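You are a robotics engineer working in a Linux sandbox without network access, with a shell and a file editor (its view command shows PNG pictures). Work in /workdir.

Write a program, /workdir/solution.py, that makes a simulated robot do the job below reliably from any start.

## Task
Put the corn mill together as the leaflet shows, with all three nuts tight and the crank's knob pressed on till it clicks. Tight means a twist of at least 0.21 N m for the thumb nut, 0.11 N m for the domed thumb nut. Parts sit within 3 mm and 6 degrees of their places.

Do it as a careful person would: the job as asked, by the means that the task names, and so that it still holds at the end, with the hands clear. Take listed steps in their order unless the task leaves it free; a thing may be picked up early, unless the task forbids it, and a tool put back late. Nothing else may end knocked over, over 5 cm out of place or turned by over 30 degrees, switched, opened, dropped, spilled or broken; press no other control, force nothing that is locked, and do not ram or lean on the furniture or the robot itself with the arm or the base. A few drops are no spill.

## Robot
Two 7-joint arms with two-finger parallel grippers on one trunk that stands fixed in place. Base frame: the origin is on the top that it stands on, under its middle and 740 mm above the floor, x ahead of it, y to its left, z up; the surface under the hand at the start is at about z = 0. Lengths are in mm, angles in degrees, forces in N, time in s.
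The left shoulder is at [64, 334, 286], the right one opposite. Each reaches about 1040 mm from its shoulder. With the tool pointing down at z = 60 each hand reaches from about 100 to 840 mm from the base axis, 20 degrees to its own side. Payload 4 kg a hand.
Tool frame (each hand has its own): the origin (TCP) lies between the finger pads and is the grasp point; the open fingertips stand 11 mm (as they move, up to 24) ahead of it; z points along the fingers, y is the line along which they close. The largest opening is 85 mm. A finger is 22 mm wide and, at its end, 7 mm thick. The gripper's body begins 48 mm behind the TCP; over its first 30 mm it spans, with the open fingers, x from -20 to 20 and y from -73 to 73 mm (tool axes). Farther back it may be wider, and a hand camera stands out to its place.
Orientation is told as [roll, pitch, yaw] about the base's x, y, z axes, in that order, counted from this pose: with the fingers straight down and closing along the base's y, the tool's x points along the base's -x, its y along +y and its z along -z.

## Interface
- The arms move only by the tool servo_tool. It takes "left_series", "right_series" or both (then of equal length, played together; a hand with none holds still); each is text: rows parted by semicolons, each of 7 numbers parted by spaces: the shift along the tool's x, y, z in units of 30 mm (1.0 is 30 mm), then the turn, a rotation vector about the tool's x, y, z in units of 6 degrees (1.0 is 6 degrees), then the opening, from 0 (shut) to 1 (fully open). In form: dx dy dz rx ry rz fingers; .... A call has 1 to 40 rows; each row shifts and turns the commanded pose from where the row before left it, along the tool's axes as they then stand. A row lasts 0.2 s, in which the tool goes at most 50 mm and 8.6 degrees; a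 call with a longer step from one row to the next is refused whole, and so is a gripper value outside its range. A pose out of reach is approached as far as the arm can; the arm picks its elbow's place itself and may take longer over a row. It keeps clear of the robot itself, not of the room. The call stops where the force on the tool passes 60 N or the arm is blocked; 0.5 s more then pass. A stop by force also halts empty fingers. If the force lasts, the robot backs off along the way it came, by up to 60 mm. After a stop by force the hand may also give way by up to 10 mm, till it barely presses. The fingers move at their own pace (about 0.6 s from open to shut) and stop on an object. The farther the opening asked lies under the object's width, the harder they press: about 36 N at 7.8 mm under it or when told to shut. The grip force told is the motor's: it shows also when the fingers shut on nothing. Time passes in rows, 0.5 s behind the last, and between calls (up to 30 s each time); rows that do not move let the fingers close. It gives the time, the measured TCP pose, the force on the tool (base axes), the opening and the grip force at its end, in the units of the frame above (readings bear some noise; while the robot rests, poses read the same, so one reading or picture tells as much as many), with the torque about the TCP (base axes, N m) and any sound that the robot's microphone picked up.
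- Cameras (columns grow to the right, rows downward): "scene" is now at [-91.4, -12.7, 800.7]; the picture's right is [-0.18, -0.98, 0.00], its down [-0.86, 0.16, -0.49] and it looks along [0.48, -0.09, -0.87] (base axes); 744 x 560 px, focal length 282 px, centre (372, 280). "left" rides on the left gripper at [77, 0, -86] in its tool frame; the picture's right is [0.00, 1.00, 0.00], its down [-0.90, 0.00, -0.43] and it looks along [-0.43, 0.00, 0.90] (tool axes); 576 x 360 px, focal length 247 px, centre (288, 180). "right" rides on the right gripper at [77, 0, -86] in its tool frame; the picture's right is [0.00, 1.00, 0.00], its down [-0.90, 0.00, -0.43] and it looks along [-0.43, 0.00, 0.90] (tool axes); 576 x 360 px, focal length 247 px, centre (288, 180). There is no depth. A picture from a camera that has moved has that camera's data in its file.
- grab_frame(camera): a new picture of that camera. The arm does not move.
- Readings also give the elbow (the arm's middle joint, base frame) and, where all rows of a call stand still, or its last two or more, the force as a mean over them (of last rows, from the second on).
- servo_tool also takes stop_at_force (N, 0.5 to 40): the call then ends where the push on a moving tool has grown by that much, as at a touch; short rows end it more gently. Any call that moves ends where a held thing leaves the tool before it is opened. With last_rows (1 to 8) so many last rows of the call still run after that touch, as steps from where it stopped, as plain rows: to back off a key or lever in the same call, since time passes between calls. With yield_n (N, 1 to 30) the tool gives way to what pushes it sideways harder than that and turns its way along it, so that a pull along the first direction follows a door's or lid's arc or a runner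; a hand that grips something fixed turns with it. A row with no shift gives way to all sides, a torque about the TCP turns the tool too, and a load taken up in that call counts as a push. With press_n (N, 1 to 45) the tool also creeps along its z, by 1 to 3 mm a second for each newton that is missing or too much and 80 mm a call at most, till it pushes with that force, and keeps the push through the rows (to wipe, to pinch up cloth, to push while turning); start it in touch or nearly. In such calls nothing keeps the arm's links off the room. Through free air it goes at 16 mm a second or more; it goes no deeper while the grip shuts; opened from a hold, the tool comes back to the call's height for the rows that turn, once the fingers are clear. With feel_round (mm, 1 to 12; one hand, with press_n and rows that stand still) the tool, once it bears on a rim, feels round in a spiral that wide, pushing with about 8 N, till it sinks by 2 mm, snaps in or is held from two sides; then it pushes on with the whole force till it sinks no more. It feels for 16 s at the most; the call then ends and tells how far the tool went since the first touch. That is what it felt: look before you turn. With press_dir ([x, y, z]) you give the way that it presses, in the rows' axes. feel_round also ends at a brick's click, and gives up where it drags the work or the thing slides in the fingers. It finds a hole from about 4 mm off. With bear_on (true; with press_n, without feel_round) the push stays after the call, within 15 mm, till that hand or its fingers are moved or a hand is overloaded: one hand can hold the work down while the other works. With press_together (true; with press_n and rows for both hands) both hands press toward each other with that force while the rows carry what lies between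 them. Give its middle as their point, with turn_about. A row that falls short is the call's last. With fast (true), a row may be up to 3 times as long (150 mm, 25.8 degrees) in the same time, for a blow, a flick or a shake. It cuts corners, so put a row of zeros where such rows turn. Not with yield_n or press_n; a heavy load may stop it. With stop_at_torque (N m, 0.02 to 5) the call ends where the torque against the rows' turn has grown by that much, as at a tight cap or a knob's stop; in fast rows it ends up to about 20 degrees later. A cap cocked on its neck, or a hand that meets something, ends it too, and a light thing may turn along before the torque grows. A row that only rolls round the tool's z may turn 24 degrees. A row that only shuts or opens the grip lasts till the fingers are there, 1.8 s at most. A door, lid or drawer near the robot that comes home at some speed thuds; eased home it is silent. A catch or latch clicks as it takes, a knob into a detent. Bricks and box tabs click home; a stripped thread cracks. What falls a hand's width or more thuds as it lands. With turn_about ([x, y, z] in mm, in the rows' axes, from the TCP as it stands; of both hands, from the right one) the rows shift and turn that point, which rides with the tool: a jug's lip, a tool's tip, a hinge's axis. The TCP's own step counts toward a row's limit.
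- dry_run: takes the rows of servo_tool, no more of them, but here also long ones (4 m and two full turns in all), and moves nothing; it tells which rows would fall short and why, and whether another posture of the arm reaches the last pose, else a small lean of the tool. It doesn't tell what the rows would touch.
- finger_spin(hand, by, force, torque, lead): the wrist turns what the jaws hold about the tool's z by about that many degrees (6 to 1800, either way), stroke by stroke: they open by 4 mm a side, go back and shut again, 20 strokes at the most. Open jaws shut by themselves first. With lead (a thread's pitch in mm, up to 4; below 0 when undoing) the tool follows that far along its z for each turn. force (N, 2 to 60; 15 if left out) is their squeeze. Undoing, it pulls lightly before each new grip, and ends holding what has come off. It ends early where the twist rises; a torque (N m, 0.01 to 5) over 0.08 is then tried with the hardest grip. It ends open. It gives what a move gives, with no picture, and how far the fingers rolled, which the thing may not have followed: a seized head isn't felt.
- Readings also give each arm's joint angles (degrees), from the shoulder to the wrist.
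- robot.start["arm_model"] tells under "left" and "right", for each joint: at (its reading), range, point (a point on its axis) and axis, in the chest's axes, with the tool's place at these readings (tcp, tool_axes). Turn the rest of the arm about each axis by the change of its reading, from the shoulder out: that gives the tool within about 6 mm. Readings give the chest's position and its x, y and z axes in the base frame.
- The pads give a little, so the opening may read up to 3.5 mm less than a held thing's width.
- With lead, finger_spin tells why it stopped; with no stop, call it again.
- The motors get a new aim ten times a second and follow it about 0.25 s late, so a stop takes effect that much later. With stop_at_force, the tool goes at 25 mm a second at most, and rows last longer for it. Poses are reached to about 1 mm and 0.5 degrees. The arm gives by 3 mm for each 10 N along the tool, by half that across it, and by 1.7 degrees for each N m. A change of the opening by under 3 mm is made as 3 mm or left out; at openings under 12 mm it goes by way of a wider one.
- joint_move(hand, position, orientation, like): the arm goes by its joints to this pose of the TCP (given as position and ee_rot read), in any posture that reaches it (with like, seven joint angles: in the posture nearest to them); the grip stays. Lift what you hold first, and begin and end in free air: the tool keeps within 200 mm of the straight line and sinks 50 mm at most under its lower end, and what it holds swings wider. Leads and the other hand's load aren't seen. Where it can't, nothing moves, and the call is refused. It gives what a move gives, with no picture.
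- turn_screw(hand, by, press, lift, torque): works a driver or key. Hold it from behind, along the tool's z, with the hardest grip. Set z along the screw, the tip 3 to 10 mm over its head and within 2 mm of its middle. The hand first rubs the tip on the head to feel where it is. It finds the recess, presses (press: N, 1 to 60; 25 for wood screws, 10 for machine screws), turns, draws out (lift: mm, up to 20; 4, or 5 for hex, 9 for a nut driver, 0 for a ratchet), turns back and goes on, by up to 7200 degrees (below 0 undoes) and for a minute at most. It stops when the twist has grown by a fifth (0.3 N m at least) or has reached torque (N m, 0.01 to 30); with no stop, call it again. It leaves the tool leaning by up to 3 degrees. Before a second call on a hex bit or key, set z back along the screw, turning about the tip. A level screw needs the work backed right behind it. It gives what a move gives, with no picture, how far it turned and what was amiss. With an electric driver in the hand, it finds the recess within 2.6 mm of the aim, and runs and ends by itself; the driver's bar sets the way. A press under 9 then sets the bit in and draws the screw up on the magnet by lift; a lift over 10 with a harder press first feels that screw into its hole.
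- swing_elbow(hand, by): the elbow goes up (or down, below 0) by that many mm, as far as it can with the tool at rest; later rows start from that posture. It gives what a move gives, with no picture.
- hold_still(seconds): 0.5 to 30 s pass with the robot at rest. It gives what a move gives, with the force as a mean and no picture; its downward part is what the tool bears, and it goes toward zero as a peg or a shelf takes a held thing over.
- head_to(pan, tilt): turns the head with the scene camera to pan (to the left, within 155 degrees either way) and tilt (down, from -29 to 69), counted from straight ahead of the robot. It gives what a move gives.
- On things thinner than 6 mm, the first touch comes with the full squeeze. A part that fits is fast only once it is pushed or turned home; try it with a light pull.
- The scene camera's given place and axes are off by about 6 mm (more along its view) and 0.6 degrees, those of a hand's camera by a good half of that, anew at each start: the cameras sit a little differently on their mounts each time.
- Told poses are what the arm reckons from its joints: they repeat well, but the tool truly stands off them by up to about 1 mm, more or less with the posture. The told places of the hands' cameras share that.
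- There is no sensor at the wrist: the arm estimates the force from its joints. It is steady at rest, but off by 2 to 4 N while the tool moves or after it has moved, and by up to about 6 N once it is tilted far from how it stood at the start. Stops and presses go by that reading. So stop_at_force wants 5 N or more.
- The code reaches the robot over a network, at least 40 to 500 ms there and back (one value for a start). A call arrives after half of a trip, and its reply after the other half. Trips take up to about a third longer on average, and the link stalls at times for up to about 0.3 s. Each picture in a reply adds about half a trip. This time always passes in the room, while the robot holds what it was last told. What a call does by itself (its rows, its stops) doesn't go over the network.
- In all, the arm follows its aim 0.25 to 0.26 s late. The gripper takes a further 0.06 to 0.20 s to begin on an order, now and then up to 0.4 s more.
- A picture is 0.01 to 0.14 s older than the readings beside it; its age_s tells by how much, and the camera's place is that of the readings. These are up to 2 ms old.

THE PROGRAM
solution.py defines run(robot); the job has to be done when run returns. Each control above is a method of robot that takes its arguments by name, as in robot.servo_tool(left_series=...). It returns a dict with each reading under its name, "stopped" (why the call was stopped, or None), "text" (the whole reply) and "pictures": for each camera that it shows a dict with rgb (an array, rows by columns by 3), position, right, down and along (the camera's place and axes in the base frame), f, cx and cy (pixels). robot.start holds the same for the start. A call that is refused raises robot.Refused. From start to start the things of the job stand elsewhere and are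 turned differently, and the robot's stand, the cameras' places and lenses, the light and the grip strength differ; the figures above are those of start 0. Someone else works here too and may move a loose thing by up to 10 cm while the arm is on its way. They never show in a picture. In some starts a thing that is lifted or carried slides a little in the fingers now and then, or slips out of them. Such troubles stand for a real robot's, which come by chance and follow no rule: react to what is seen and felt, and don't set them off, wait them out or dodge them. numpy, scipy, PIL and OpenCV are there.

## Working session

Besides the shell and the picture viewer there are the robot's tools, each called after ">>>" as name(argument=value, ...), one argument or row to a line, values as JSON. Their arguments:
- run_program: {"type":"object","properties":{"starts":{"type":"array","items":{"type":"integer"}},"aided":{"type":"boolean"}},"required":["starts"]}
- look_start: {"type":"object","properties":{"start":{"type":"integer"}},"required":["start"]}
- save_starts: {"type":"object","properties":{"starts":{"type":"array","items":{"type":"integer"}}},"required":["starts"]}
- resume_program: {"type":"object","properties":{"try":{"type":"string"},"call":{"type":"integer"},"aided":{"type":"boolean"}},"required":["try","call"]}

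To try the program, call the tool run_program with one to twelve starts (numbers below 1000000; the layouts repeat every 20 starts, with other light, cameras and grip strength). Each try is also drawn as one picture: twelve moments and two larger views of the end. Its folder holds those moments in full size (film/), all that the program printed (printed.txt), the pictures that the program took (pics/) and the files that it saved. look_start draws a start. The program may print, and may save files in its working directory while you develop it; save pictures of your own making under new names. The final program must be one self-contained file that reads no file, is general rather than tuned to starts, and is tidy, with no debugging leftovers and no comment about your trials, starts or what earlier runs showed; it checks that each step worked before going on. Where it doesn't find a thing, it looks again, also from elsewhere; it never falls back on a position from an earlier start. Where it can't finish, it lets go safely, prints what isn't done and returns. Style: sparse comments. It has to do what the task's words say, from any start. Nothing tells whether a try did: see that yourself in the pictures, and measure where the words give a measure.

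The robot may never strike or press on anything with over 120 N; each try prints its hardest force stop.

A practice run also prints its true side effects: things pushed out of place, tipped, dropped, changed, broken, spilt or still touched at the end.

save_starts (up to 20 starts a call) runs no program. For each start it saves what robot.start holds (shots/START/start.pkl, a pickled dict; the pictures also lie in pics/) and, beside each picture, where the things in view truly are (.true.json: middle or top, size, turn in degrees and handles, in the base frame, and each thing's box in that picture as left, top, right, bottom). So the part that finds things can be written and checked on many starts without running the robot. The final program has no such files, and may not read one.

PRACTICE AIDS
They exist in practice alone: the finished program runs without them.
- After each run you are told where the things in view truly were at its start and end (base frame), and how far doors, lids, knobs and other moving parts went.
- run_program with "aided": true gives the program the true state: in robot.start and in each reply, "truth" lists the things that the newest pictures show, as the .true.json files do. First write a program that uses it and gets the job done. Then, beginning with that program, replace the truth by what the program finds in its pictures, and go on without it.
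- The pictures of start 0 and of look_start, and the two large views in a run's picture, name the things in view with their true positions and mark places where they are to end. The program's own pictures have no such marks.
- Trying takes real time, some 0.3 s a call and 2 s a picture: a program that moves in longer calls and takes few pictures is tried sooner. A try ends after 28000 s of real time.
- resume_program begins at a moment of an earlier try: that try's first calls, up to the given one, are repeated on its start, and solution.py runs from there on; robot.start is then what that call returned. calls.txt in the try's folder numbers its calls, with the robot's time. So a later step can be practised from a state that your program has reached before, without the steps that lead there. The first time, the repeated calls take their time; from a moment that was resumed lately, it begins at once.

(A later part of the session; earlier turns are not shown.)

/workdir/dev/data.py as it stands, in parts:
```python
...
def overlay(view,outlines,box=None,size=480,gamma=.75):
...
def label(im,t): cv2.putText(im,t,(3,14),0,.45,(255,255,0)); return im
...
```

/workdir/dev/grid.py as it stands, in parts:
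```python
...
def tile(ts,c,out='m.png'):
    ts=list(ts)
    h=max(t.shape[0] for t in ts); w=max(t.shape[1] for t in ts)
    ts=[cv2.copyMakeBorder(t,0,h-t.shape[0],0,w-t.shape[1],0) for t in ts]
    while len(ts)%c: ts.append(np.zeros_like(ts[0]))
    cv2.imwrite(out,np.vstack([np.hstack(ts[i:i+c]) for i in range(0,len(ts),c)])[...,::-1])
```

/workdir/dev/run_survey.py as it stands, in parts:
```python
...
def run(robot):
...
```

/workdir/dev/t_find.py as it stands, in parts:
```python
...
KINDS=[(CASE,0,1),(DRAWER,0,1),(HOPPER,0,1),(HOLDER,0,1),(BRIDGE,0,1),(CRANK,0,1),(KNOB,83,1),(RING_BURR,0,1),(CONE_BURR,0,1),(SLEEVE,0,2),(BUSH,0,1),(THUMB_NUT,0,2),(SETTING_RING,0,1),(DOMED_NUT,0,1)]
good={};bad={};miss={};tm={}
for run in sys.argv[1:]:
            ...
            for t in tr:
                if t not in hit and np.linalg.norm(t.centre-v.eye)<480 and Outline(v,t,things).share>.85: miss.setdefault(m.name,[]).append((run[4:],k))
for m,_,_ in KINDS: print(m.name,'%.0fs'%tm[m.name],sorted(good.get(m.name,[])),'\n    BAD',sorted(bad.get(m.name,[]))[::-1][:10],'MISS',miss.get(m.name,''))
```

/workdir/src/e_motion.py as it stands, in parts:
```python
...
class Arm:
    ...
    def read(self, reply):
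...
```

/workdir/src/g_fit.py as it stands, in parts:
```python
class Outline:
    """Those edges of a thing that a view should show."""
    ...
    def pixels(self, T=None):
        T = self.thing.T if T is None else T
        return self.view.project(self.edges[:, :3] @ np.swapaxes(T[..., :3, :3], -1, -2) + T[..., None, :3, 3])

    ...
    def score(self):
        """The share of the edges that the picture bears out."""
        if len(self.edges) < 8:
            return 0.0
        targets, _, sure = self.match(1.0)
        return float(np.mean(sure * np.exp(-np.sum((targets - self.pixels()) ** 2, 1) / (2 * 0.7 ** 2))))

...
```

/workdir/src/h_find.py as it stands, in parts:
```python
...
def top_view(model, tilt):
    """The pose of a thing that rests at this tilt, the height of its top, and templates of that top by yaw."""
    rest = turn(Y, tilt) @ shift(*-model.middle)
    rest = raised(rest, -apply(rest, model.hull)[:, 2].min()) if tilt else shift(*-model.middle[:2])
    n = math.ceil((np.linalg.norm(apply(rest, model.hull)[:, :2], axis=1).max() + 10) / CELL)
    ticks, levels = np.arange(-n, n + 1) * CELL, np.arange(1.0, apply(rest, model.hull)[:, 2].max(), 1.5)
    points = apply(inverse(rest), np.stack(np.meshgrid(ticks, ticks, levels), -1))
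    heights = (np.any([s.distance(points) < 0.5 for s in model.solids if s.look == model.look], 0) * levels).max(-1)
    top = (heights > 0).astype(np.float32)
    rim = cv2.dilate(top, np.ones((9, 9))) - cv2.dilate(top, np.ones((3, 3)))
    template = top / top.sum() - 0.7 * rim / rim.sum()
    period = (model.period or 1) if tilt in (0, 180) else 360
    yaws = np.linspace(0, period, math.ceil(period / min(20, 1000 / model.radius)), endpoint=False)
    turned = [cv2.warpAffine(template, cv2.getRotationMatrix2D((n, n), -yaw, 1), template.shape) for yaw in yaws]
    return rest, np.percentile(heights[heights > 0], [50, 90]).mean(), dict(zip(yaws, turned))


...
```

```bash
cd /workdir && python3 - <<'E'
s=open('src/h_find.py').read()
s=s.replace("""    top = (heights > 0).astype(np.float32)
    rim = cv2.dilate(top, np.ones((9, 9))) - cv2.dilate(top, np.ones((3, 3)))
""","""    top = (heights > 0).astype(np.float32)
    rim = cv2.dilate(top, np.ones((9, 9))) - cv2.dilate(top, np.ones((3, 3)))
    if model.look == 'grey' and tilt in (0, 180):  # steel mirrors the table, except on top
        top *= heights > np.percentile(heights[heights > 0], 80) - 3
""").replace("np.percentile(heights[heights > 0], [50, 90]).mean()","np.percentile(heights[top > 0], [50, 90]).mean()")
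open('src/h_find.py','w').write(s)
s=open('dev/t_find.py').read()
s=s.replace("miss.setdefault(m.name,[]).append((run[4:],k))","""
                    miss.setdefault(m.name,[]).append((run[4:],k)); o=Outline(v,t,things); px=o.pixels(); box=(px.min(0)-10,px.max(0)+10)
                    near=[f for f in F if np.linalg.norm(f.centre-t.centre)<40]
                    ims.append(label(overlay(v,[Outline(v,f) for f in near[:1]],box,230),'%s %.2f %s'%(m.name,o.score(),[(round(f.score,2)) for f in near])))
                    rgb=v.rgb; v.rgb=np.dstack([v.masks[m.look]*255]*3); ims.append(overlay(v,[o],box,230)); v.rgb=rgb""").replace("good={};","ims=[];good={};")
s+="\nif ims: tile(ims[:64],8)\n"
open('dev/t_find.py','w').write(s)
E
export OMP_NUM_THREADS=1 OPENBLAS_NUM_THREADS=1; python3 dev/t_find.py 008_start9 008_start15 008_start7 008_start2 | grep -A1 -E "^(cone|domed)"
```

```text
cone burr 1s [69, 71, 73, 75, 78, 80, 85] 
    BAD ['48:sleeve', '47:sleeve', '46:crank', '45:sleeve'] MISS [('start15', 5)]
--
domed nut 1s [43, 46, 56, 60, 60, 60, 61, 63, 64, 66, 72, 72] 
    BAD ['88:crank', '81:crank', '79:crank', '77:sleeve', '77:crank', '75:crank', '72:sleeve', '72:crank', '72:cone b', '70:sleeve'] MISS 
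```

View /workdir/m.png

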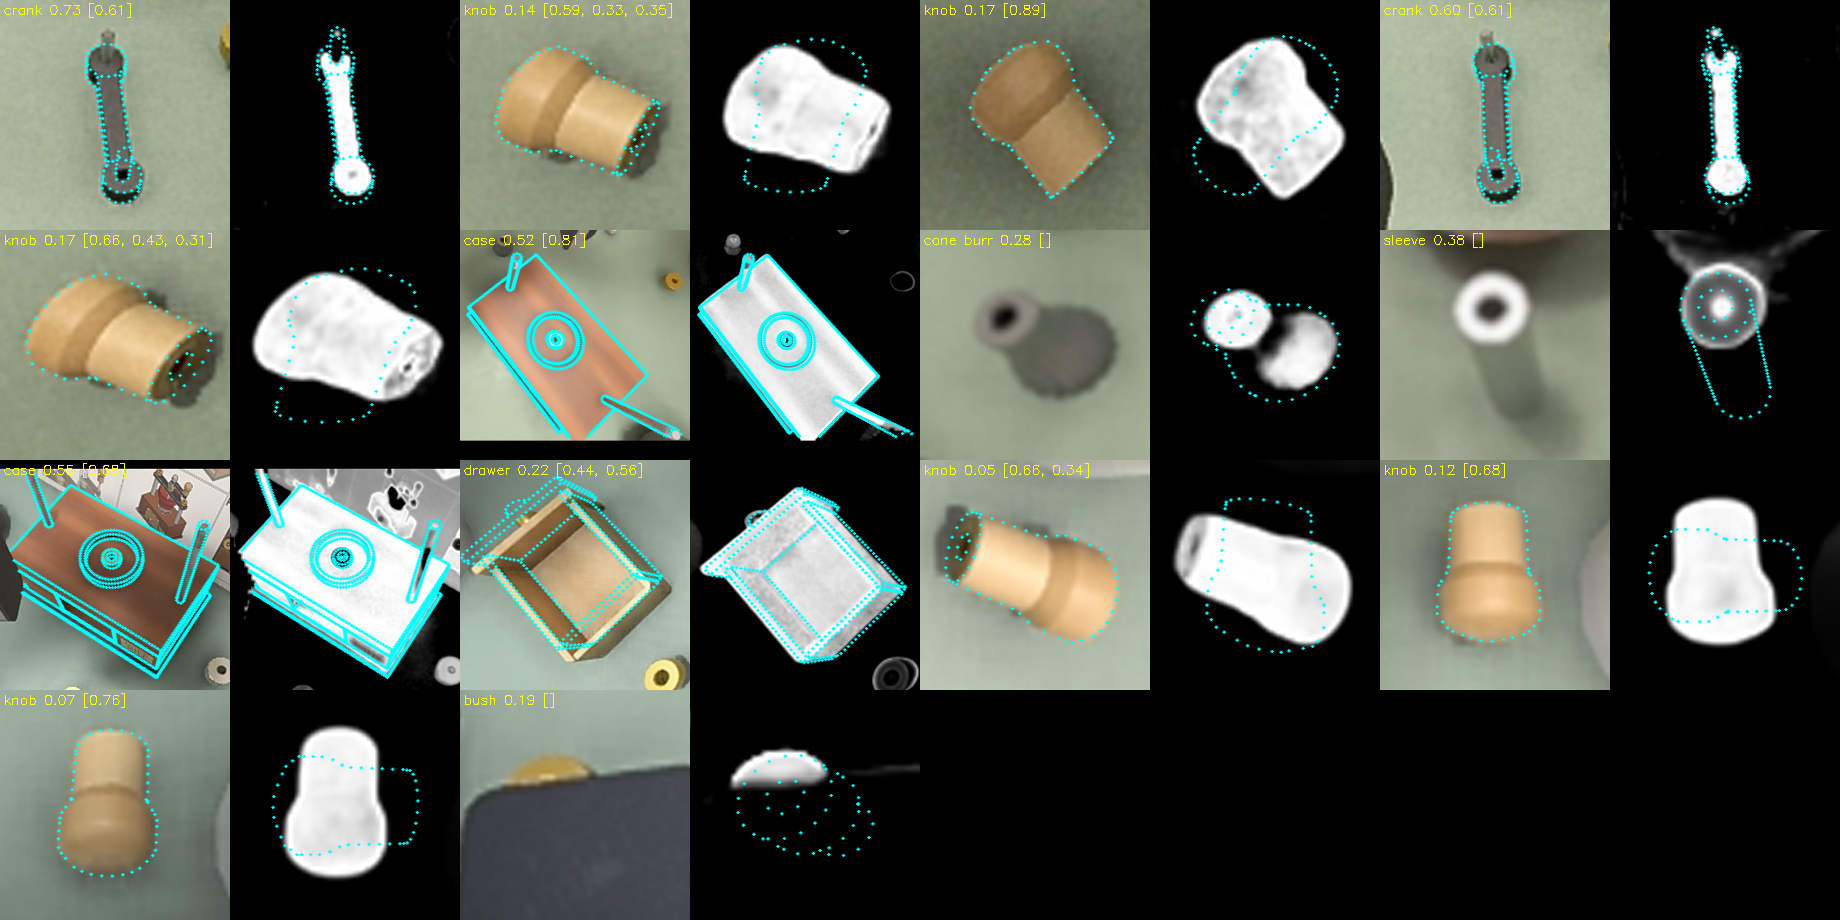

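```bash
cd /workdir && ls -la . src dev runs && wc -l src/*.py && cat src/a_geom.py src/b_solid.py src/c_models.py
```

```text
.:
total 8064
drwxr-xr-x  8 agent agent    4096 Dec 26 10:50 .
drwxr-xr-x 22 root  root     4096 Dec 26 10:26 ..
drwxr-xr-x  2 agent agent    4096 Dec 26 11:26 dev
-rw-r--r--  1 agent agent 1233229 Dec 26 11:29 m.png
-rw-r--r--  1 agent agent 3264330 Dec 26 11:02 m0.png
-rw-r--r--  1 agent agent 3677947 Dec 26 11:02 m1.png
drwxr-xr-x  2 agent agent    4096 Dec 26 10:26 pics
drwxr-xr-x 16 agent agent    4096 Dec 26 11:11 runs
drwxr-xr-x 22 agent agent    4096 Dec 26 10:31 shots
-rw-r--r--  1 agent agent     764 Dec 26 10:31 show2.py
-rw-r--r--  1 agent agent     451 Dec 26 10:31 show_truth.py
-rw-r--r--  1 agent agent   33694 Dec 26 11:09 solution.py
drwxr-xr-x  2 agent agent    4096 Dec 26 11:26 src
drwxr-xr-x  3 agent agent    4096 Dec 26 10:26 start0

dev:
total 41280
drwxr-xr-x 2 agent agent     4096 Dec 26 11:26 .
drwxr-xr-x 8 agent agent     4096 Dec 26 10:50 ..
-rw-r--r-- 1 agent agent     1893 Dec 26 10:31 base.py
-rw-r--r-- 1 agent agent     3464 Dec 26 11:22 bundle.pkl
-rw-r--r-- 1 agent agent     4228 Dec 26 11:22 bundle.py
-rw-r--r-- 1 agent agent      993 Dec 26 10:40 crops.py
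-rw-r--r-- 1 agent agent     3085 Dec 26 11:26 data.py
-rw-r--r-- 1 agent agent     1492 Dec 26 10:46 grid.py
-rw-r--r-- 1 agent agent 42166477 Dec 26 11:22 ims.pkl
-rw-r--r-- 1 agent agent     2228 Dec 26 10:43 kin.py
-rw-r--r-- 1 agent agent      532 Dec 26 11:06 lib.py
-rw-r--r-- 1 agent agent      983 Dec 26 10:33 mont.py
-rw-r--r-- 1 agent agent     3075 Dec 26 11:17 params.py
-rw-r--r-- 1 agent agent     4748 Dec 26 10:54 run_side.py
-rw-r--r-- 1 agent agent     2190 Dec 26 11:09 run_survey.py
-rw-r--r-- 1 agent agent      291 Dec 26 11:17 show_ims.py
-rw-r--r-- 1 agent agent      935 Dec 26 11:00 side.py
-rw-r--r-- 1 agent agent     1250 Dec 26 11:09 survey_core.py
-rw-r--r-- 1 agent agent     1757 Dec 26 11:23 t_col.py
-rw-r--r-- 1 agent agent     2104 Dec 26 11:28 t_find.py
-rw-r--r-- 1 agent agent      703 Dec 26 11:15 t_fit.py
-rw-r--r-- 1 agent agent     2684 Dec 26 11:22 t_pads.py
-rw-r--r-- 1 agent agent      647 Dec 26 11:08 t_park.py
-rw-r--r-- 1 agent agent     1186 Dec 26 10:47 t_table.py

runs:
total 64
drwxr-xr-x 16 agent agent 4096 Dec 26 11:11 .
drwxr-xr-x  8 agent agent 4096 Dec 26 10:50 ..
drwxr-xr-x  3 agent agent 4096 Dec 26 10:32 002_start10
drwxr-xr-x  4 agent agent 4096 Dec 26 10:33 003_start0
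drwxr-xr-x  4 agent agent 4096 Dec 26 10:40 004_start3
drwxr-xr-x  4 agent agent 4096 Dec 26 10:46 005_start0
drwxr-xr-x  4 agent agent 4096 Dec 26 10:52 006_start15
drwxr-xr-x  4 agent agent 4096 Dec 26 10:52 006_start2
drwxr-xr-x  4 agent agent 4096 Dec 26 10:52 006_start7
drwxr-xr-x  4 agent agent 4096 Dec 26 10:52 006_start9
drwxr-xr-x  4 agent agent 4096 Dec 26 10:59 007_start10
drwxr-xr-x  4 agent agent 4096 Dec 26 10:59 007_start6
drwxr-xr-x  4 agent agent 4096 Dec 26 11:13 008_start15
drwxr-xr-x  4 agent agent 4096 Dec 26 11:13 008_start2
drwxr-xr-x  4 agent agent 4096 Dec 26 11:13 008_start7
drwxr-xr-x  4 agent agent 4096 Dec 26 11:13 008_start9

src:
total 68
drwxr-xr-x 2 agent agent 4096 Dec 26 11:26 .
drwxr-xr-x 8 agent agent 4096 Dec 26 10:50 ..
-rw-r--r-- 1 agent agent 1900 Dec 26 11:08 a_geom.py
-rw-r--r-- 1 agent agent 7333 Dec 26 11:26 b_solid.py
-rw-r--r-- 1 agent agent 3531 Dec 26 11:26 c_models.py
-rw-r--r-- 1 agent agent 5109 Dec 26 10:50 d_kin.py
-rw-r--r-- 1 agent agent 9976 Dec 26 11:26 e_motion.py
-rw-r--r-- 1 agent agent 4561 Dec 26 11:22 f_view.py
-rw-r--r-- 1 agent agent 5411 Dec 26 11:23 g_fit.py
-rw-r--r-- 1 agent agent 6849 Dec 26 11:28 h_find.py
   80 src/a_geom.py
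  159 src/b_solid.py
   48 src/c_models.py
   99 src/d_kin.py
  216 src/e_motion.py
   88 src/f_view.py
  103 src/g_fit.py
  127 src/h_find.py
  920 total
"""Puts the corn mill together, step by step as its leaflet shows."""
import functools
import itertools
import math

import cv2
import numpy as np
from scipy.spatial.transform import Rotation

X, Y, Z = np.eye(3)
FINGERS_DOWN = np.diag([-1.0, 1.0, -1.0])
FULL_GAP = 85.3


class Trouble(Exception):
    """A step did not work out."""


# ---------------------------------------------------------------- geometry

def unit(v):
    return v / np.maximum(np.linalg.norm(v, axis=-1, keepdims=True), 1e-9)


def wrap(angle, period=360.0):
    return (angle + period / 2) % period - period / 2


def shift(x=0.0, y=0.0, z=0.0):
    T = np.eye(4)
    T[:3, 3] = x, y, z
    return T


def turn(axis, degrees):
    T = np.eye(4)
    T[:3, :3] = Rotation.from_rotvec(np.asarray(axis) * degrees, degrees=True).as_matrix()
    return T


def pose(R, p):
    T = np.eye(4)
    T[:3, :3], T[:3, 3] = R, p
    return T


def inverse(T):
    return pose(T[:3, :3].T, -T[:3, :3].T @ T[:3, 3])


def apply(T, points):
    return np.asarray(points) @ T[:3, :3].T + T[:3, 3]


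def raised(T, by):
    return shift(z=by) @ T


def heading(v):
    return math.degrees(math.atan2(v[1], v[0]))


def angle_between(a, b):
    return math.degrees(math.acos(np.clip(unit(a) @ unit(b), -1, 1)))


def rotvec(T):
    return Rotation.from_matrix(T[:3, :3]).as_rotvec(degrees=True)


def tool_pose(p, yaw, tilt=0.0):
    """Fingers down at p; yaw 0 has the camera on the -x side, and a positive tilt lowers the camera."""
    return shift(*p) @ turn(Z, yaw) @ turn(Y, -tilt) @ pose(FINGERS_DOWN, np.zeros(3))


def between(A, B, step, degrees):
    """Poses on the straight way from A to B, without A."""
    d, r = B[:3, 3] - A[:3, 3], rotvec(inverse(A) @ B)
    n = max(1, math.ceil(np.linalg.norm(d) / step), math.ceil(np.linalg.norm(r) / degrees))
    return [shift(*(d * k / n)) @ A @ turn(r, k / n) for k in range(1, n + 1)]


# ---------------------------------------------------------------- solids
# An edge is a set of rows (point, tangent).

def segment(a, b, step):
    n = max(1, round(np.linalg.norm(b - a) / step))
    return np.hstack([a + np.outer((np.arange(n) + 0.5) / n, b - a), np.tile(unit(b - a), (n, 1))])


def circle(radius, z, step):
    a = np.linspace(0, 2 * np.pi, max(6, round(2 * np.pi * radius / step)), endpoint=False)
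    return np.stack([radius * np.cos(a), radius * np.sin(a), z + 0 * a, -np.sin(a), np.cos(a), 0 * a], 1)


def moved(T, edges):
    return np.hstack([apply(T, edges[:, :3]), edges[:, 3:] @ T[:3, :3].T])


class Box:
    def __init__(self, xs, ys, zs, look=None, T=np.eye(4)):
        spans = np.array([xs, ys, zs], float)
        self.T, self.half = T @ shift(*spans.mean(1)), np.abs(spans[:, 1] - spans[:, 0]) / 2
        self.back, self.look = inverse(self.T), look

    def distance(self, points):
        d = np.abs(apply(self.back, points)) - self.half
        return np.linalg.norm(np.maximum(d, 0), axis=-1) + np.minimum(d.max(-1), 0)

    def edges(self, eye, step):
        corners = np.array(list(itertools.product((-1, 1), repeat=3)))
        return moved(self.T, np.vstack([segment(a * self.half, b * self.half, step)
                                        for a, b in itertools.combinations(corners, 2) if np.sum(a != b) == 1]))

    def skin(self, step):
        ticks = [np.linspace(-h, h, max(3, math.ceil(2 * h / step) + 1)) for h in self.half]
        points = np.stack(np.meshgrid(*ticks), -1).reshape(-1, 3)
        return apply(self.T, points[np.any(np.abs(points) == self.half, 1)])


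class Lathe:
    """A body of revolution about z; its section is given counterclockwise as (radius, height)."""
    STEP, PAD = 0.25, 12.0

    def __init__(self, section, look=None, T=np.eye(4)):
        self.section, self.look, self.T, self.back = np.array(section, float), look, T, inverse(T)
        self.sides = list(zip(self.section, np.roll(self.section, -1, 0)))
        self.low = np.array([0.0, self.section[:, 1].min() - self.PAD])
        self.high = self.section.max(0) + self.PAD

    def field(self):
        ticks = [np.arange(a, b + self.STEP, self.STEP) for a, b in zip(self.low, self.high)]
        grid = np.stack(np.meshgrid(*ticks, indexing='ij'), -1)
        nearest, inside = np.full(grid.shape[:2], np.inf), np.zeros(grid.shape[:2], bool)
        for a, b in self.sides:
            if a[0] == b[0] == 0:
                continue
            t = np.clip((grid - a) @ (b - a) / ((b - a) @ (b - a)), 0, 1)
            nearest = np.minimum(nearest, np.linalg.norm(grid - a - t[..., None] * (b - a), axis=-1))
            if a[1] != b[1]:
                crossing = a[0] + (grid[..., 1] - a[1]) * (b[0] - a[0]) / (b[1] - a[1])
                inside ^= ((a[1] > grid[..., 1]) != (b[1] > grid[..., 1])) & (grid[..., 0] < crossing)
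        return np.where(inside, -nearest, nearest)

    def distance(self, points):
        p = apply(self.back, points)
        rz = np.stack([np.hypot(p[..., 0], p[..., 1]), p[..., 2]], -1)
        near = np.clip(rz, self.low, self.high)
        i = np.rint((near - self.low) / self.STEP).astype(int)
        return self.field[i[..., 0], i[..., 1]] + np.linalg.norm(rz - near, axis=-1) * 0.9

    def edges(self, eye, step):
        """Sharp rims, and the outline as seen from the eye."""
        eye = apply(self.back, eye)
        off, azimuth = math.hypot(*eye[:2]), math.atan2(eye[1], eye[0])
        normals = [unit(np.array([b[1] - a[1], a[0] - b[0]])) for a, b in self.sides]
        found = []
        for (a, b), n, before in zip(self.sides, normals, np.roll(normals, 1, 0)):
            if a[0] > 0:
                rim = circle(a[0], a[1], step)
                to_eye = np.stack([rim[:, :2] @ eye[:2] / a[0] - a[0], eye[2] - rim[:, 2]], 1)
                found.append(rim[(n @ before < 0.65) | ((to_eye @ n > 0) != (to_eye @ before > 0))])
            level = n[0] * a[0] - n[1] * (eye[2] - a[1])
            if n[0] > 0 and abs(level) < n[0] * off:
                for angle in azimuth + np.array([-1, 1]) * math.acos(level / (n[0] * off)):
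                    ends = [np.array([r * math.cos(angle), r * math.sin(angle), z]) for r, z in (a, b)]
                    found.append(segment(*ends, step))
        return moved(self.T, np.vstack(found))

    def skin(self, step):
        rings = [circle(r, z, step)[:, :3] for a, b in self.sides if a[0] + b[0] > 0
                 for r, z in np.linspace(a, b, math.ceil(np.linalg.norm(b - a) / step), endpoint=False) if r > 0]
        return apply(self.T, np.vstack(rings))


def tube(outer, inner, low, high, look=None, T=np.eye(4)):
    return Lathe([(inner, low), (outer, low), (outer, high), (inner, high)], look, T)


class Model:
    """A thing's shape. Holes are (x, y, z, radius) of rims on its top; period is its symmetry about z, 0 if round."""

    def __init__(self, name, *solids, holes=(), period=0):
        self.name, self.solids, self.holes, self.period = name, solids, holes, period
        self.look = solids[0].look

    def hull(self):
        points = np.vstack([solid.skin(7.0) for solid in self.solids])
        points = points[self.distance(points) > -0.3]
        return points[np.unique(np.rint(points / 5), axis=0, return_index=True)[1]]

    def middle(self):
        return (self.hull.min(0) + self.hull.max(0)) / 2 * ([1, 1, 1] if self.period else Z)

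    def radius(self):
        return np.linalg.norm(self.hull - self.middle, axis=1).max()

    def distance(self, points):
        return functools.reduce(np.minimum, [solid.distance(points) for solid in self.solids])

    def edges(self, eye, step):
        edges = np.vstack([solid.edges(eye, step) for solid in self.solids if solid.look]
                          + [moved(shift(x, y), circle(r, z, step)) for x, y, z, r in self.holes])
        return edges[self.distance(edges[:, :3]) > -0.3]

    def hides(self, points, eye, slack=0.3):
        """Which of the points it hides from the eye."""
        rays, length = unit(eye - points), np.linalg.norm(eye - points, axis=1)
        along = np.sum((self.middle - points) * rays, 1)
        room = self.radius ** 2 - np.sum((self.middle - points) ** 2, 1) + along ** 2
        half = np.sqrt(np.maximum(room, 0))
        t, end = np.maximum(along - half, 0.6), np.minimum(along + half, length)
        hidden, open_ = np.zeros(len(points), bool), np.flatnonzero(t < end)
        while len(open_):
            d = self.distance(points[open_] + rays[open_] * t[open_, None])
            hidden[open_] = d < -slack
            t[open_] += np.maximum(d + slack, 0.8 + 0.015 * t[open_])
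            open_ = open_[~hidden[open_] & (t[open_] < end[open_])]
        return hidden


class Thing:
    def __init__(self, model, T=None):
        self.model, self.name, self.T = model, model.name, T

    @property
    def centre(self):
        return apply(self.T, self.model.middle)

    def distance(self, points):
        return self.model.distance(apply(inverse(self.T), points))

    def hides(self, points, eye, slack=0.3):
        back = inverse(self.T)
        return self.model.hides(apply(back, points), apply(back, eye), slack)


# ---------------------------------------------------------------- the parts, each upright on z = 0
# Rims are drawn at the middle of their bevels.

POST_X, PIN_X = 88.0, 80.0
CASE = Model(
    'case',
    Box((-101.8, 101.8), (-59.8, 59.8), (51.8, 73.6), 'brown'), Box((-107.6, 107.6), (-67.6, 67.6), (0.5, 6.5), 'grey'),
    Box((-101.8, -41), (-59.8, 59.8), (6.5, 51.8), 'brown'), Box((41, 101.8), (-59.8, 59.8), (6.5, 51.8), 'brown'),
    Box((-41, 41), (-59.8, 59.8), (6.5, 10.8), 'brown'), Box((-41, 41), (50, 59.8), (10.8, 51.8), 'brown'),
    tube(34, 28.5, 73.6, 80.7, 'grey'), tube(10, 5.1, 73.6, 79.8, 'brass'),
    *[tube(3.9, 0, 73.6, 176, 'grey', shift(x)) for x in (-POST_X, POST_X)], period=360)
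DRAWER = Model(
    'drawer',
    Box((-45.6, 45.6), (-46.3, -38.7), (0.5, 43.4), 'wood'), Box((-35.2, 35.2), (-38.7, 60.6), (0.2, 4.6), 'wood'),
    Box((-40, -35.2), (-38.7, 64), (0.2, 36.2), 'wood'), Box((35.2, 40), (-38.7, 64), (0.2, 36.2), 'wood'),
    Box((-35.2, 35.2), (60.6, 65.4), (0.2, 34.3), 'wood'),
    tube(8.7, 0, 53, 64.7, 'brass', shift(z=23.5) @ turn(X, 90)), period=360)
RING_BURR = Model('ring burr', Lathe([(23.3, 0.5), (27.7, 0.5), (27.7, 24.8), (26.8, 25.7), (23.3, 25.7)], 'grey'))
HOLDER = Model('spindle holder', Box((-26.9, 26.9), (-26.9, 26.9), (0.3, 27.6), 'wood'), period=90)
SPINDLE = Model(
    'spindle', Lathe([(0, 0.3), (4.9, 0.3), (4.9, 20), (8.9, 20), (8.9, 22.7), (4.9, 22.7), (4.9, 129.8), (3.3, 129.8),
                      (3.3, 141), (2.7, 141), (2.7, 151.5), (0, 151.5)], 'grey'))
CONE_BURR = Model('cone burr', Lathe([(5.6, 0.5), (18.7, 0.5), (18.7, 3.3), (10.4, 20), (10.4, 31.8), (5.6, 31.8)], 'grey'))
HOPPER = Model('hopper', Lathe([(28.5, 0.5), (33, 0.5), (33, 10.8), (52.8, 39.6), (52.8, 55.8), (49.8, 55.8), (49.8, 42),
                                (24.4, 10.4), (24.4, 7), (28.5, 7)], 'red'))
SLEEVE = Model('sleeve', tube(9.9, 4.8, 0.5, 76, 'grey'))
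BRIDGE = Model('bridge', Box((-104.7, 104.7), (-15.8, 15.8), (0.5, 11.6), 'grey'),
               holes=[(-POST_X, 0, 11.6, 5.2), (0, 0, 11.6, 10.1), (POST_X, 0, 11.6, 5.2)], period=180)
BUSH = Model('bush', Lathe([(5.4, 0.5), (8.9, 0.5), (8.9, 12.4), (13.4, 12.4), (13.4, 23.2), (5.4, 23.2)], 'brass'))
THUMB_NUT = Model('thumb nut', Lathe([(4.5, 0.5), (9.3, 0.5), (9.3, 3.5), (14.6, 3.5), (14.6, 14.3), (4.5, 14.3)], 'brass'))
SETTING_RING = Model('setting ring', tube(16.8, 5, 0.5, 15.2, 'cream'))
CRANK = Model('crank', tube(11.9, 0, 0.5, 11.3, 'grey'), tube(10.9, 0, 0.5, 11.3, 'grey', shift(PIN_X)),
              Box((9.5, PIN_X - 8.3), (-6.7, 6.7), (0.5, 11), 'grey'), tube(3.9, 0, 11.3, 31.5, 'grey', shift(PIN_X)),
              period=360)
DOMED_NUT = Model('domed nut', Lathe([(0, 0.5), (12.4, 0.5), (12.4, 9.8), (11, 13.5), (8.2, 16.7), (4, 18.6), (0, 19)],
                                     'grey'))
KNOB = Model('knob', Lathe([(4.5, 0), (12.3, 0), (12.8, 21.6), (16.1, 28.2), (16.1, 37.4), (13.4, 41.1), (5.4, 44.8),
                            (0, 44.8), (0, 21), (4.5, 21)], 'wood'))
LEANING = shift(y=-96) @ turn(X, -27)
LEAFLET = Model('leaflet', Box((-210, 210), (0, 3), (0, 297), 'grey', LEANING),
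                Box((-207, 207), (3, 140), (3, 294), None, LEANING), period=360)

MAST = Model('mast', tube(50, 0, 0, 90), Box((-115, 68), (-28, 28), (85, 110)),
             tube(24, 0, 0, 690, T=shift(z=100) @ turn(Y, -14.2)), Box((-200, -112), (-65, 65), (745, 880)))
PEDESTAL = tube(50, 0, 0, 290)
COARSE_HAND = np.array([[0, 0, -10, 60], [0, 0, -70, 80], [20, 0, -140, 80]], float)
```

```bash
cd /workdir && cat src/d_kin.py src/e_motion.py
```

```text
# ---------------------------------------------------------------- the arm's shape

def fingertip(gap):
    """How far the fingertips stand ahead of the TCP at this opening."""
    return math.sqrt(57.5 ** 2 - (gap / 2 - 5.7) ** 2) - 33.0


def beads(a, b, radius, count):
    return [[*p, radius] for p in np.linspace(a, b, count)]


def hand_spheres(gap):
    """The gripper as spheres (x, y, z, radius) in the tool frame."""
    y, tip, share = gap / 2, fingertip(gap), gap / FULL_GAP
    spheres = []
    for s in (-1, 1):
        for x in (-7.5, 0, 7.5):
            spheres += beads((x, s * (y + 3.7), tip - 3.7), (x, s * (y + 3.7), tip - 34), 3.9, 6)
            spheres += beads((x, s * (y + 10), tip - 10), (x, s * (y + 10), tip - 34), 4.5, 4)
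        for x in (-9, 9):
            spheres += beads((x, s * (y + 20), tip - 47), (x, s * (55 + 9 * share), -63 - 22 * share), 10, 6)
            spheres += beads((x, s * (y + 9), tip - 43), (x, s * 13, -76), 10, 5)
        spheres += [[0, s * 28, -78, 22], [77, s * 8, -95, 20]]
        spheres += beads((60, s * 10, -165), (60, s * 32, -165), 24, 2)
    spheres += [[0, 0, -68, 21], [50, 0, -112, 10]] + beads((0, 0, -118), (0, 0, -178), 43, 3)
    return np.array(spheres)


class Chain:
    """Kinematics of one arm, from the model that the robot tells."""
    LINKS = ((1, 2, 2, 62), (2, 3, 3, 58), (3, 3, 1, 68), (3, 4, 4, 52), (4, 5, 2, 50), (5, 6, 3, 48))

    def __init__(self, model, chest):
        self.zero, self.limits = np.array(model['at']), np.array(model['range'])
        self.points, self.axes = np.array(model['point']) + chest, unit(np.array(model['axis']))
        self.cross = [np.cross(a, -np.eye(3)) for a in self.axes]
        self.tool = pose(Rotation.from_matrix(np.array(model['tool_axes']).T).as_matrix(),
                         np.array(model['tcp']) + chest)
        T, points, axes = self.forward(np.zeros(7))
        self.shoulder = np.array([*points[0, :2], points[1, 2]])
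        self.upper, self.fore, self.hand = np.diff([points[1, 2], points[3, 2], points[5, 2], T[2, 3]])
        self.signs = np.sign(axes.sum(1))

    def forward(self, q):
        """Tool pose, joint points and joint axes, for one posture or a stack of them."""
        a = np.radians(np.asarray(q) - self.zero)[..., None, None]
        R, t = np.eye(3), np.zeros(3)
        points, axes = np.empty((2, *a.shape[:-2], 3))
        for i, K in enumerate(self.cross):
            points[..., i, :], axes[..., i, :] = R @ self.points[i] + t, R @ self.axes[i]
            R = R @ (np.eye(3) + np.sin(a[..., i, :, :]) * K + (1 - np.cos(a[..., i, :, :])) * (K @ K))
            t = points[..., i, :] - R @ self.points[i]
        T = np.zeros((*a.shape[:-3], 4, 4))
        T[..., :3, :3], T[..., :3, 3], T[..., 3, 3] = R @ self.tool[:3, :3], R @ self.tool[:3, 3] + t, 1
        return T, points, axes

    def refine(self, T, q):
        """The posture near q that reaches T with the third joint unchanged."""
        q, free = np.array(q, float), [0, 1, 3, 4, 5, 6]
        for _ in range(20):
            now, points, axes = self.forward(q)
            error = np.r_[T[:3, 3] - now[:3, 3], 300 * np.radians(rotvec(T @ inverse(now)))]
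            if np.linalg.norm(error) < 0.3:
                return q
            J = np.vstack([np.cross(axes, now[:3, 3] - points).T, 300 * axes.T])[:, free]
            step = np.degrees(np.linalg.solve(J.T @ J + 25 * np.eye(6), J.T @ error))
            q[free] += step * min(1, 25 / np.abs(step).max())
        return None

    def posture(self, T):
        """The elbow-up posture for a tool pose, or None."""
        reach = T[:3, 3] - self.hand * T[:3, 2] - self.shoulder
        d, u, f = np.linalg.norm(reach), self.upper, self.fore
        if not 240 < d < u + f - 2:
            return None
        bend = math.degrees(math.acos((d * d - u * u - f * f) / (2 * u * f)))
        lean = angle_between(reach, Z) - math.degrees(math.acos((u * u + d * d - f * f) / (2 * u * d)))
        q = np.array([heading(reach), lean, 0, bend, 0, 0, 0]) * self.signs
        W = self.forward(q)[0][:3, :3].T @ T[:3, :3]
        q[4:] = np.array([heading(-W[:, 2]), angle_between(W[:, 2], Z), -heading(W[2])]) * self.signs[4:]
        q = self.refine(T, q)
        return q if q is not None and self.slack(q) > 0 else None

    def slack(self, q):
        """Degrees left to the nearest joint limit, less a reserve."""
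        return np.minimum(q - self.limits[:, 0], self.limits[:, 1] - q).min() - 2.0

    def spheres(self, qs, hand):
        """Centres (postures, spheres, 3) and radii of the links, then of the given tool-frame spheres."""
        T, points, _ = self.forward(np.atleast_2d(qs))
        centres, radii = [], []
        for a, b, count, radius in self.LINKS:
            for t in np.arange(count) / count:
                centres.append(points[:, a] * (1 - t) + points[:, b] * t)
                radii.append(radius)
        in_hand = np.einsum('nij,sj->nsi', T[:, :3, :3], hand[:, :3]) + T[:, None, :3, 3]
        return np.concatenate([np.stack(centres, 1), in_hand], 1), np.r_[radii, hand[:, 3]]


# ---------------------------------------------------------------- room and motion

def load_spheres(model, in_hand):
    return np.c_[apply(in_hand, model.hull), np.full(len(model.hull), 1.5)]


class Room:
    """The table with its two walls, and everything that stands on it."""
    HALF = np.array([400.0, 600.0])

    def __init__(self, table):
        self.table, self.things, self.arms, self.mast = table, [], [], Thing(MAST, np.eye(4))

    def wall_distance(self, points):
        p = apply(inverse(self.table), points)
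        return np.minimum(self.HALF[0] - p[..., 0], self.HALF[1] + p[..., 1])

    def edge_distance(self, points):
        return (self.HALF - np.abs(apply(inverse(self.table), points)[..., :2])).min(-1)

    def fixed_distance(self, points):
        """Distance to the mast and to the arms' pedestals."""
        d = MAST.distance(points)
        for arm in self.arms:
            d = np.minimum(d, PEDESTAL.distance(points - arm.chain.shoulder * [1, 1, 0]))
        return d

    def look(self, arm=None):
        """A new picture from that arm's camera, or from the head's."""
        name = arm.name if arm else 'scene'
        picture = self.arms[0].robot.grab_frame(camera=name)['pictures'][name]
        return self.view(picture, arm)

    def view(self, picture, arm=None):
        view = View(picture)
        if arm:
            view.tool, view.T = arm.T, arm.T @ arm.camera
        parts = [a.chain.spheres(a.q, hand_spheres(a.gap)) for a in self.arms]
        centres, radii = np.vstack([c[0] for c, _ in parts]), np.concatenate([r for _, r in parts]) + 1.2
        ahead = np.linalg.norm(centres - view.eye, axis=1) > radii + 20
        view.arm, view.spheres = arm, (centres[ahead], radii[ahead])
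        return view

    def clearance(self, arm, qs, hand, ignore=(), other=True):
        """Free space round the hand at each posture. The links and the robot itself get extra room."""
        centres, radii = arm.chain.spheres(qs, hand)
        links = len(radii) - len(hand)
        radii[:links] += 5
        d = np.minimum(self.wall_distance(centres) - 10, self.fixed_distance(centres) - 12)
        d[:, :3] = np.inf
        d[:, 3:links] = np.minimum(d[:, 3:links], centres[:, 3:links, 2])
        for thing in self.things:
            if thing not in ignore:
                near = np.linalg.norm(centres - thing.centre, axis=-1) < thing.model.radius + radii + 60
                if near.any():
                    d[near] = np.minimum(d[near], thing.distance(centres[near]))
        free = (d - radii).min(1)
        pairs = [(centres[:, links:], radii[links:], centres[:, :5], radii[:5] - 8)]
        if other:
            twin = self.arms[arm is self.arms[0]]
            pairs.append((centres, radii + 10, *twin.chain.spheres(twin.q, COARSE_HAND)))
        for a, ra, b, rb in pairs:
            free = np.minimum(free, (np.linalg.norm(a[:, :, None] - b[:, None], axis=-1) - ra[:, None] - rb).min((1, 2)))
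        return np.minimum(free, 60.0)


class Arm:
    PARK = np.array([0.0, -22.0, 0.0, 100.0, 0.0, 102.0, 0.0])
    HIGH = (5, 85), (-5, 95), (15, 60), (-22, 100), (-10, 70)

    def __init__(self, robot, name, room):
        self.robot, self.name, self.room = robot, name, room
        self.chain = Chain(robot.start['arm_model'][name], np.array(robot.start['chest position']))
        self.load, self.in_hand, self.opening = None, None, 1.0
        self.read(robot.start)
        self.aim, self.lens = self.T, View(robot.start['pictures'][name])
        self.camera = inverse(self.T) @ self.lens.T
        room.arms.append(self)

    def read(self, reply):
        def get(key):
            return np.array(reply[f'{self.name}_{key}'], float)
        self.reply = reply
        R = Rotation.from_euler('xyz', get('ee_rot'), degrees=True).as_matrix() @ FINGERS_DOWN
        self.T, self.q, self.gap = pose(R, get('position')), get('joint angles'), float(get('finger_gap'))
        self.force, self.torque = get('contact_force'), get('wrist_torque')
        self.squeeze = float(get('finger_force'))

    def call(self, tool, **arguments):
        reply = getattr(self.robot, tool)(**arguments)
        for arm in self.room.arms:
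            arm.read(reply)
        return reply

    def rest(self, seconds=0.5):
        return self.call('hold_still', seconds=seconds)

    def spheres(self):
        hand = hand_spheres(self.gap)
        if self.load is None:
            return hand
        return np.vstack([hand, load_spheres(self.load.model, self.in_hand)])

    def rows(self, poses):
        rows, last = [], self.aim
        for T in poses:
            step = inverse(last) @ T
            rows.append(' '.join(f'{v:.5f}' for v in [*step[:3, 3] / 30, *rotvec(step) / 6, self.opening]))
            last = T
        return '; '.join(rows)

    def play(self, poses, **options):
        """Runs the tool through the poses; tells why it stopped, or None."""
        for i in range(0, len(poses), 40):
            chunk = poses[i:i + 40]
            reply = self.call('servo_tool', **{f'{self.name}_series': self.rows(chunk)}, **options)
            self.aim = chunk[-1]
            if reply['stopped'] or 'press_n' in options:
                self.aim = self.T
            if reply['stopped']:
                return reply['stopped']
        return None

    def line(self, *goals, step=40.0, degrees=8.0, **options):
        poses = [self.aim]
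        for goal in goals:
            poses += between(poses[-1], goal, step, degrees)
        return self.play(poses[1:], **options)

    def fingers(self, gap):
        self.opening = float(np.clip(gap / FULL_GAP, 0, 1))
        return self.play([self.aim])

    def joint_way_is_free(self, a, b, hand, margin, floor):
        n = 2 + int(np.abs(b - a).max() / 3)
        qs = np.linspace(a, b, n)
        centres, radii = self.chain.spheres(qs[[0, -1]], hand)
        floor = min(floor, (centres[..., 2] - radii).min() - 3)
        centres, radii = self.chain.spheres(qs, hand)
        if (centres[..., 2] - radii).min() < floor:
            return False
        free = self.room.clearance(self, qs, hand)
        ramp = np.abs(qs - a).max(1) * 0.7, np.abs(qs - b).max(1) * 0.7
        return bool(np.all(free >= np.minimum(margin, np.minimum(free[0] + ramp[0], free[-1] + ramp[1]) - 1)))

    def joint_way(self, goal, margin=20.0, floor=100.0):
        """Postures that lead to the goal without touching anything, or None."""
        hand = self.spheres()

        def free(a, b):
            return self.joint_way_is_free(a, b, hand, margin, floor)
        if free(self.q, goal):
            return [goal]
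        vias = [np.array([self.q[0] + share * (goal[0] - self.q[0]), lean, 0, bend, 0, 180 - lean - bend, q7])
                for share in (0.0, 0.5, 1.0) for lean, bend in self.HIGH for q7 in {self.q[6], goal[6]}]
        vias = [v for v, room in zip(vias, self.room.clearance(self, np.array(vias), hand)) if room > margin]
        outs, ins = [v for v in vias if free(self.q, v)], [v for v in vias if free(v, goal)]
        ways = [[a, goal] if a is b else [a, b, goal] for a in outs for b in ins]
        ways.sort(key=lambda way: np.abs(np.diff([self.q, *way], axis=0)).max(1).sum() + 30 * len(way))
        return next((w for w in ways if len(w) == 2 or free(w[0], w[1])), None) or self.sampled_way(goal, free, margin)

    def sampled_way(self, goal, free, margin):
        """Grows a tree of free steps from either end till the two meet."""
        random, hand = np.random.default_rng(0), self.spheres()
        trees = [[[self.q]], [[goal]]]
        low, high = np.minimum(self.q, goal) - 50, np.maximum(self.q, goal) + 50
        for k in range(1500):
            target = np.clip(random.uniform(low, high), *(self.chain.limits + [8, -8]).T)
            branch = min(trees[k % 2], key=lambda way: np.abs(way[-1] - target).max())
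            q = branch[-1] + (target - branch[-1]) * min(1, 35 / np.abs(target - branch[-1]).max())
            centres, radii = self.chain.spheres(q, hand)
            if (centres[0, :, 2] - radii).min() < 150 or self.room.clearance(self, q, hand)[0] < margin:
                continue
            if not free(branch[-1], q):
                continue
            trees[k % 2].append(branch + [q])
            other = min(trees[1 - k % 2], key=lambda way: np.abs(way[-1] - q).max())
            if free(q, other[-1]):
                rest, way = (branch + [q] + other[::-1])[::1 - 2 * (k % 2)], [self.q]
                while len(rest) > 1:
                    rest = rest[next(i for i in range(len(rest) - 1, 0, -1) if i == 1 or free(rest[0], rest[i])):]
                    way.append(rest[0])
                return way[1:]
        return None

    def joint_step(self, q, T=None, depth=0):
        T = self.chain.forward(q)[0] if T is None else T
        angles = Rotation.from_matrix(T[:3, :3] @ FINGERS_DOWN).as_euler('xyz', degrees=True)
        try:
            reply = self.call('joint_move', hand=self.name, position=T[:3, 3].tolist(), orientation=angles.tolist(),
                              like=q.tolist())
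        except self.robot.Refused as refusal:
            print('refused', depth, refusal)
            if depth == 2:
                raise Trouble(f'the {self.name} arm finds no way: {refusal}')
            self.joint_step((self.q + q) / 2, None, depth + 1)
            return self.joint_step(q, T, depth + 1)
        self.aim = self.T if reply['stopped'] else T
        return reply['stopped']

    def travel(self, q, T=None):
        way = self.joint_way(q)
        if way is None:
            raise Trouble(f'the {self.name} arm has no free way')
        for via in way:
            stopped = self.joint_step(via, T if via is q else None)
            if stopped:
                return stopped
        return None

    def park(self):
        goal = np.r_[self.PARK[:6], np.clip(self.q[6], -120, 120)]
        if np.abs(goal - self.q)[:6].max() > 12:
            self.travel(goal)
```

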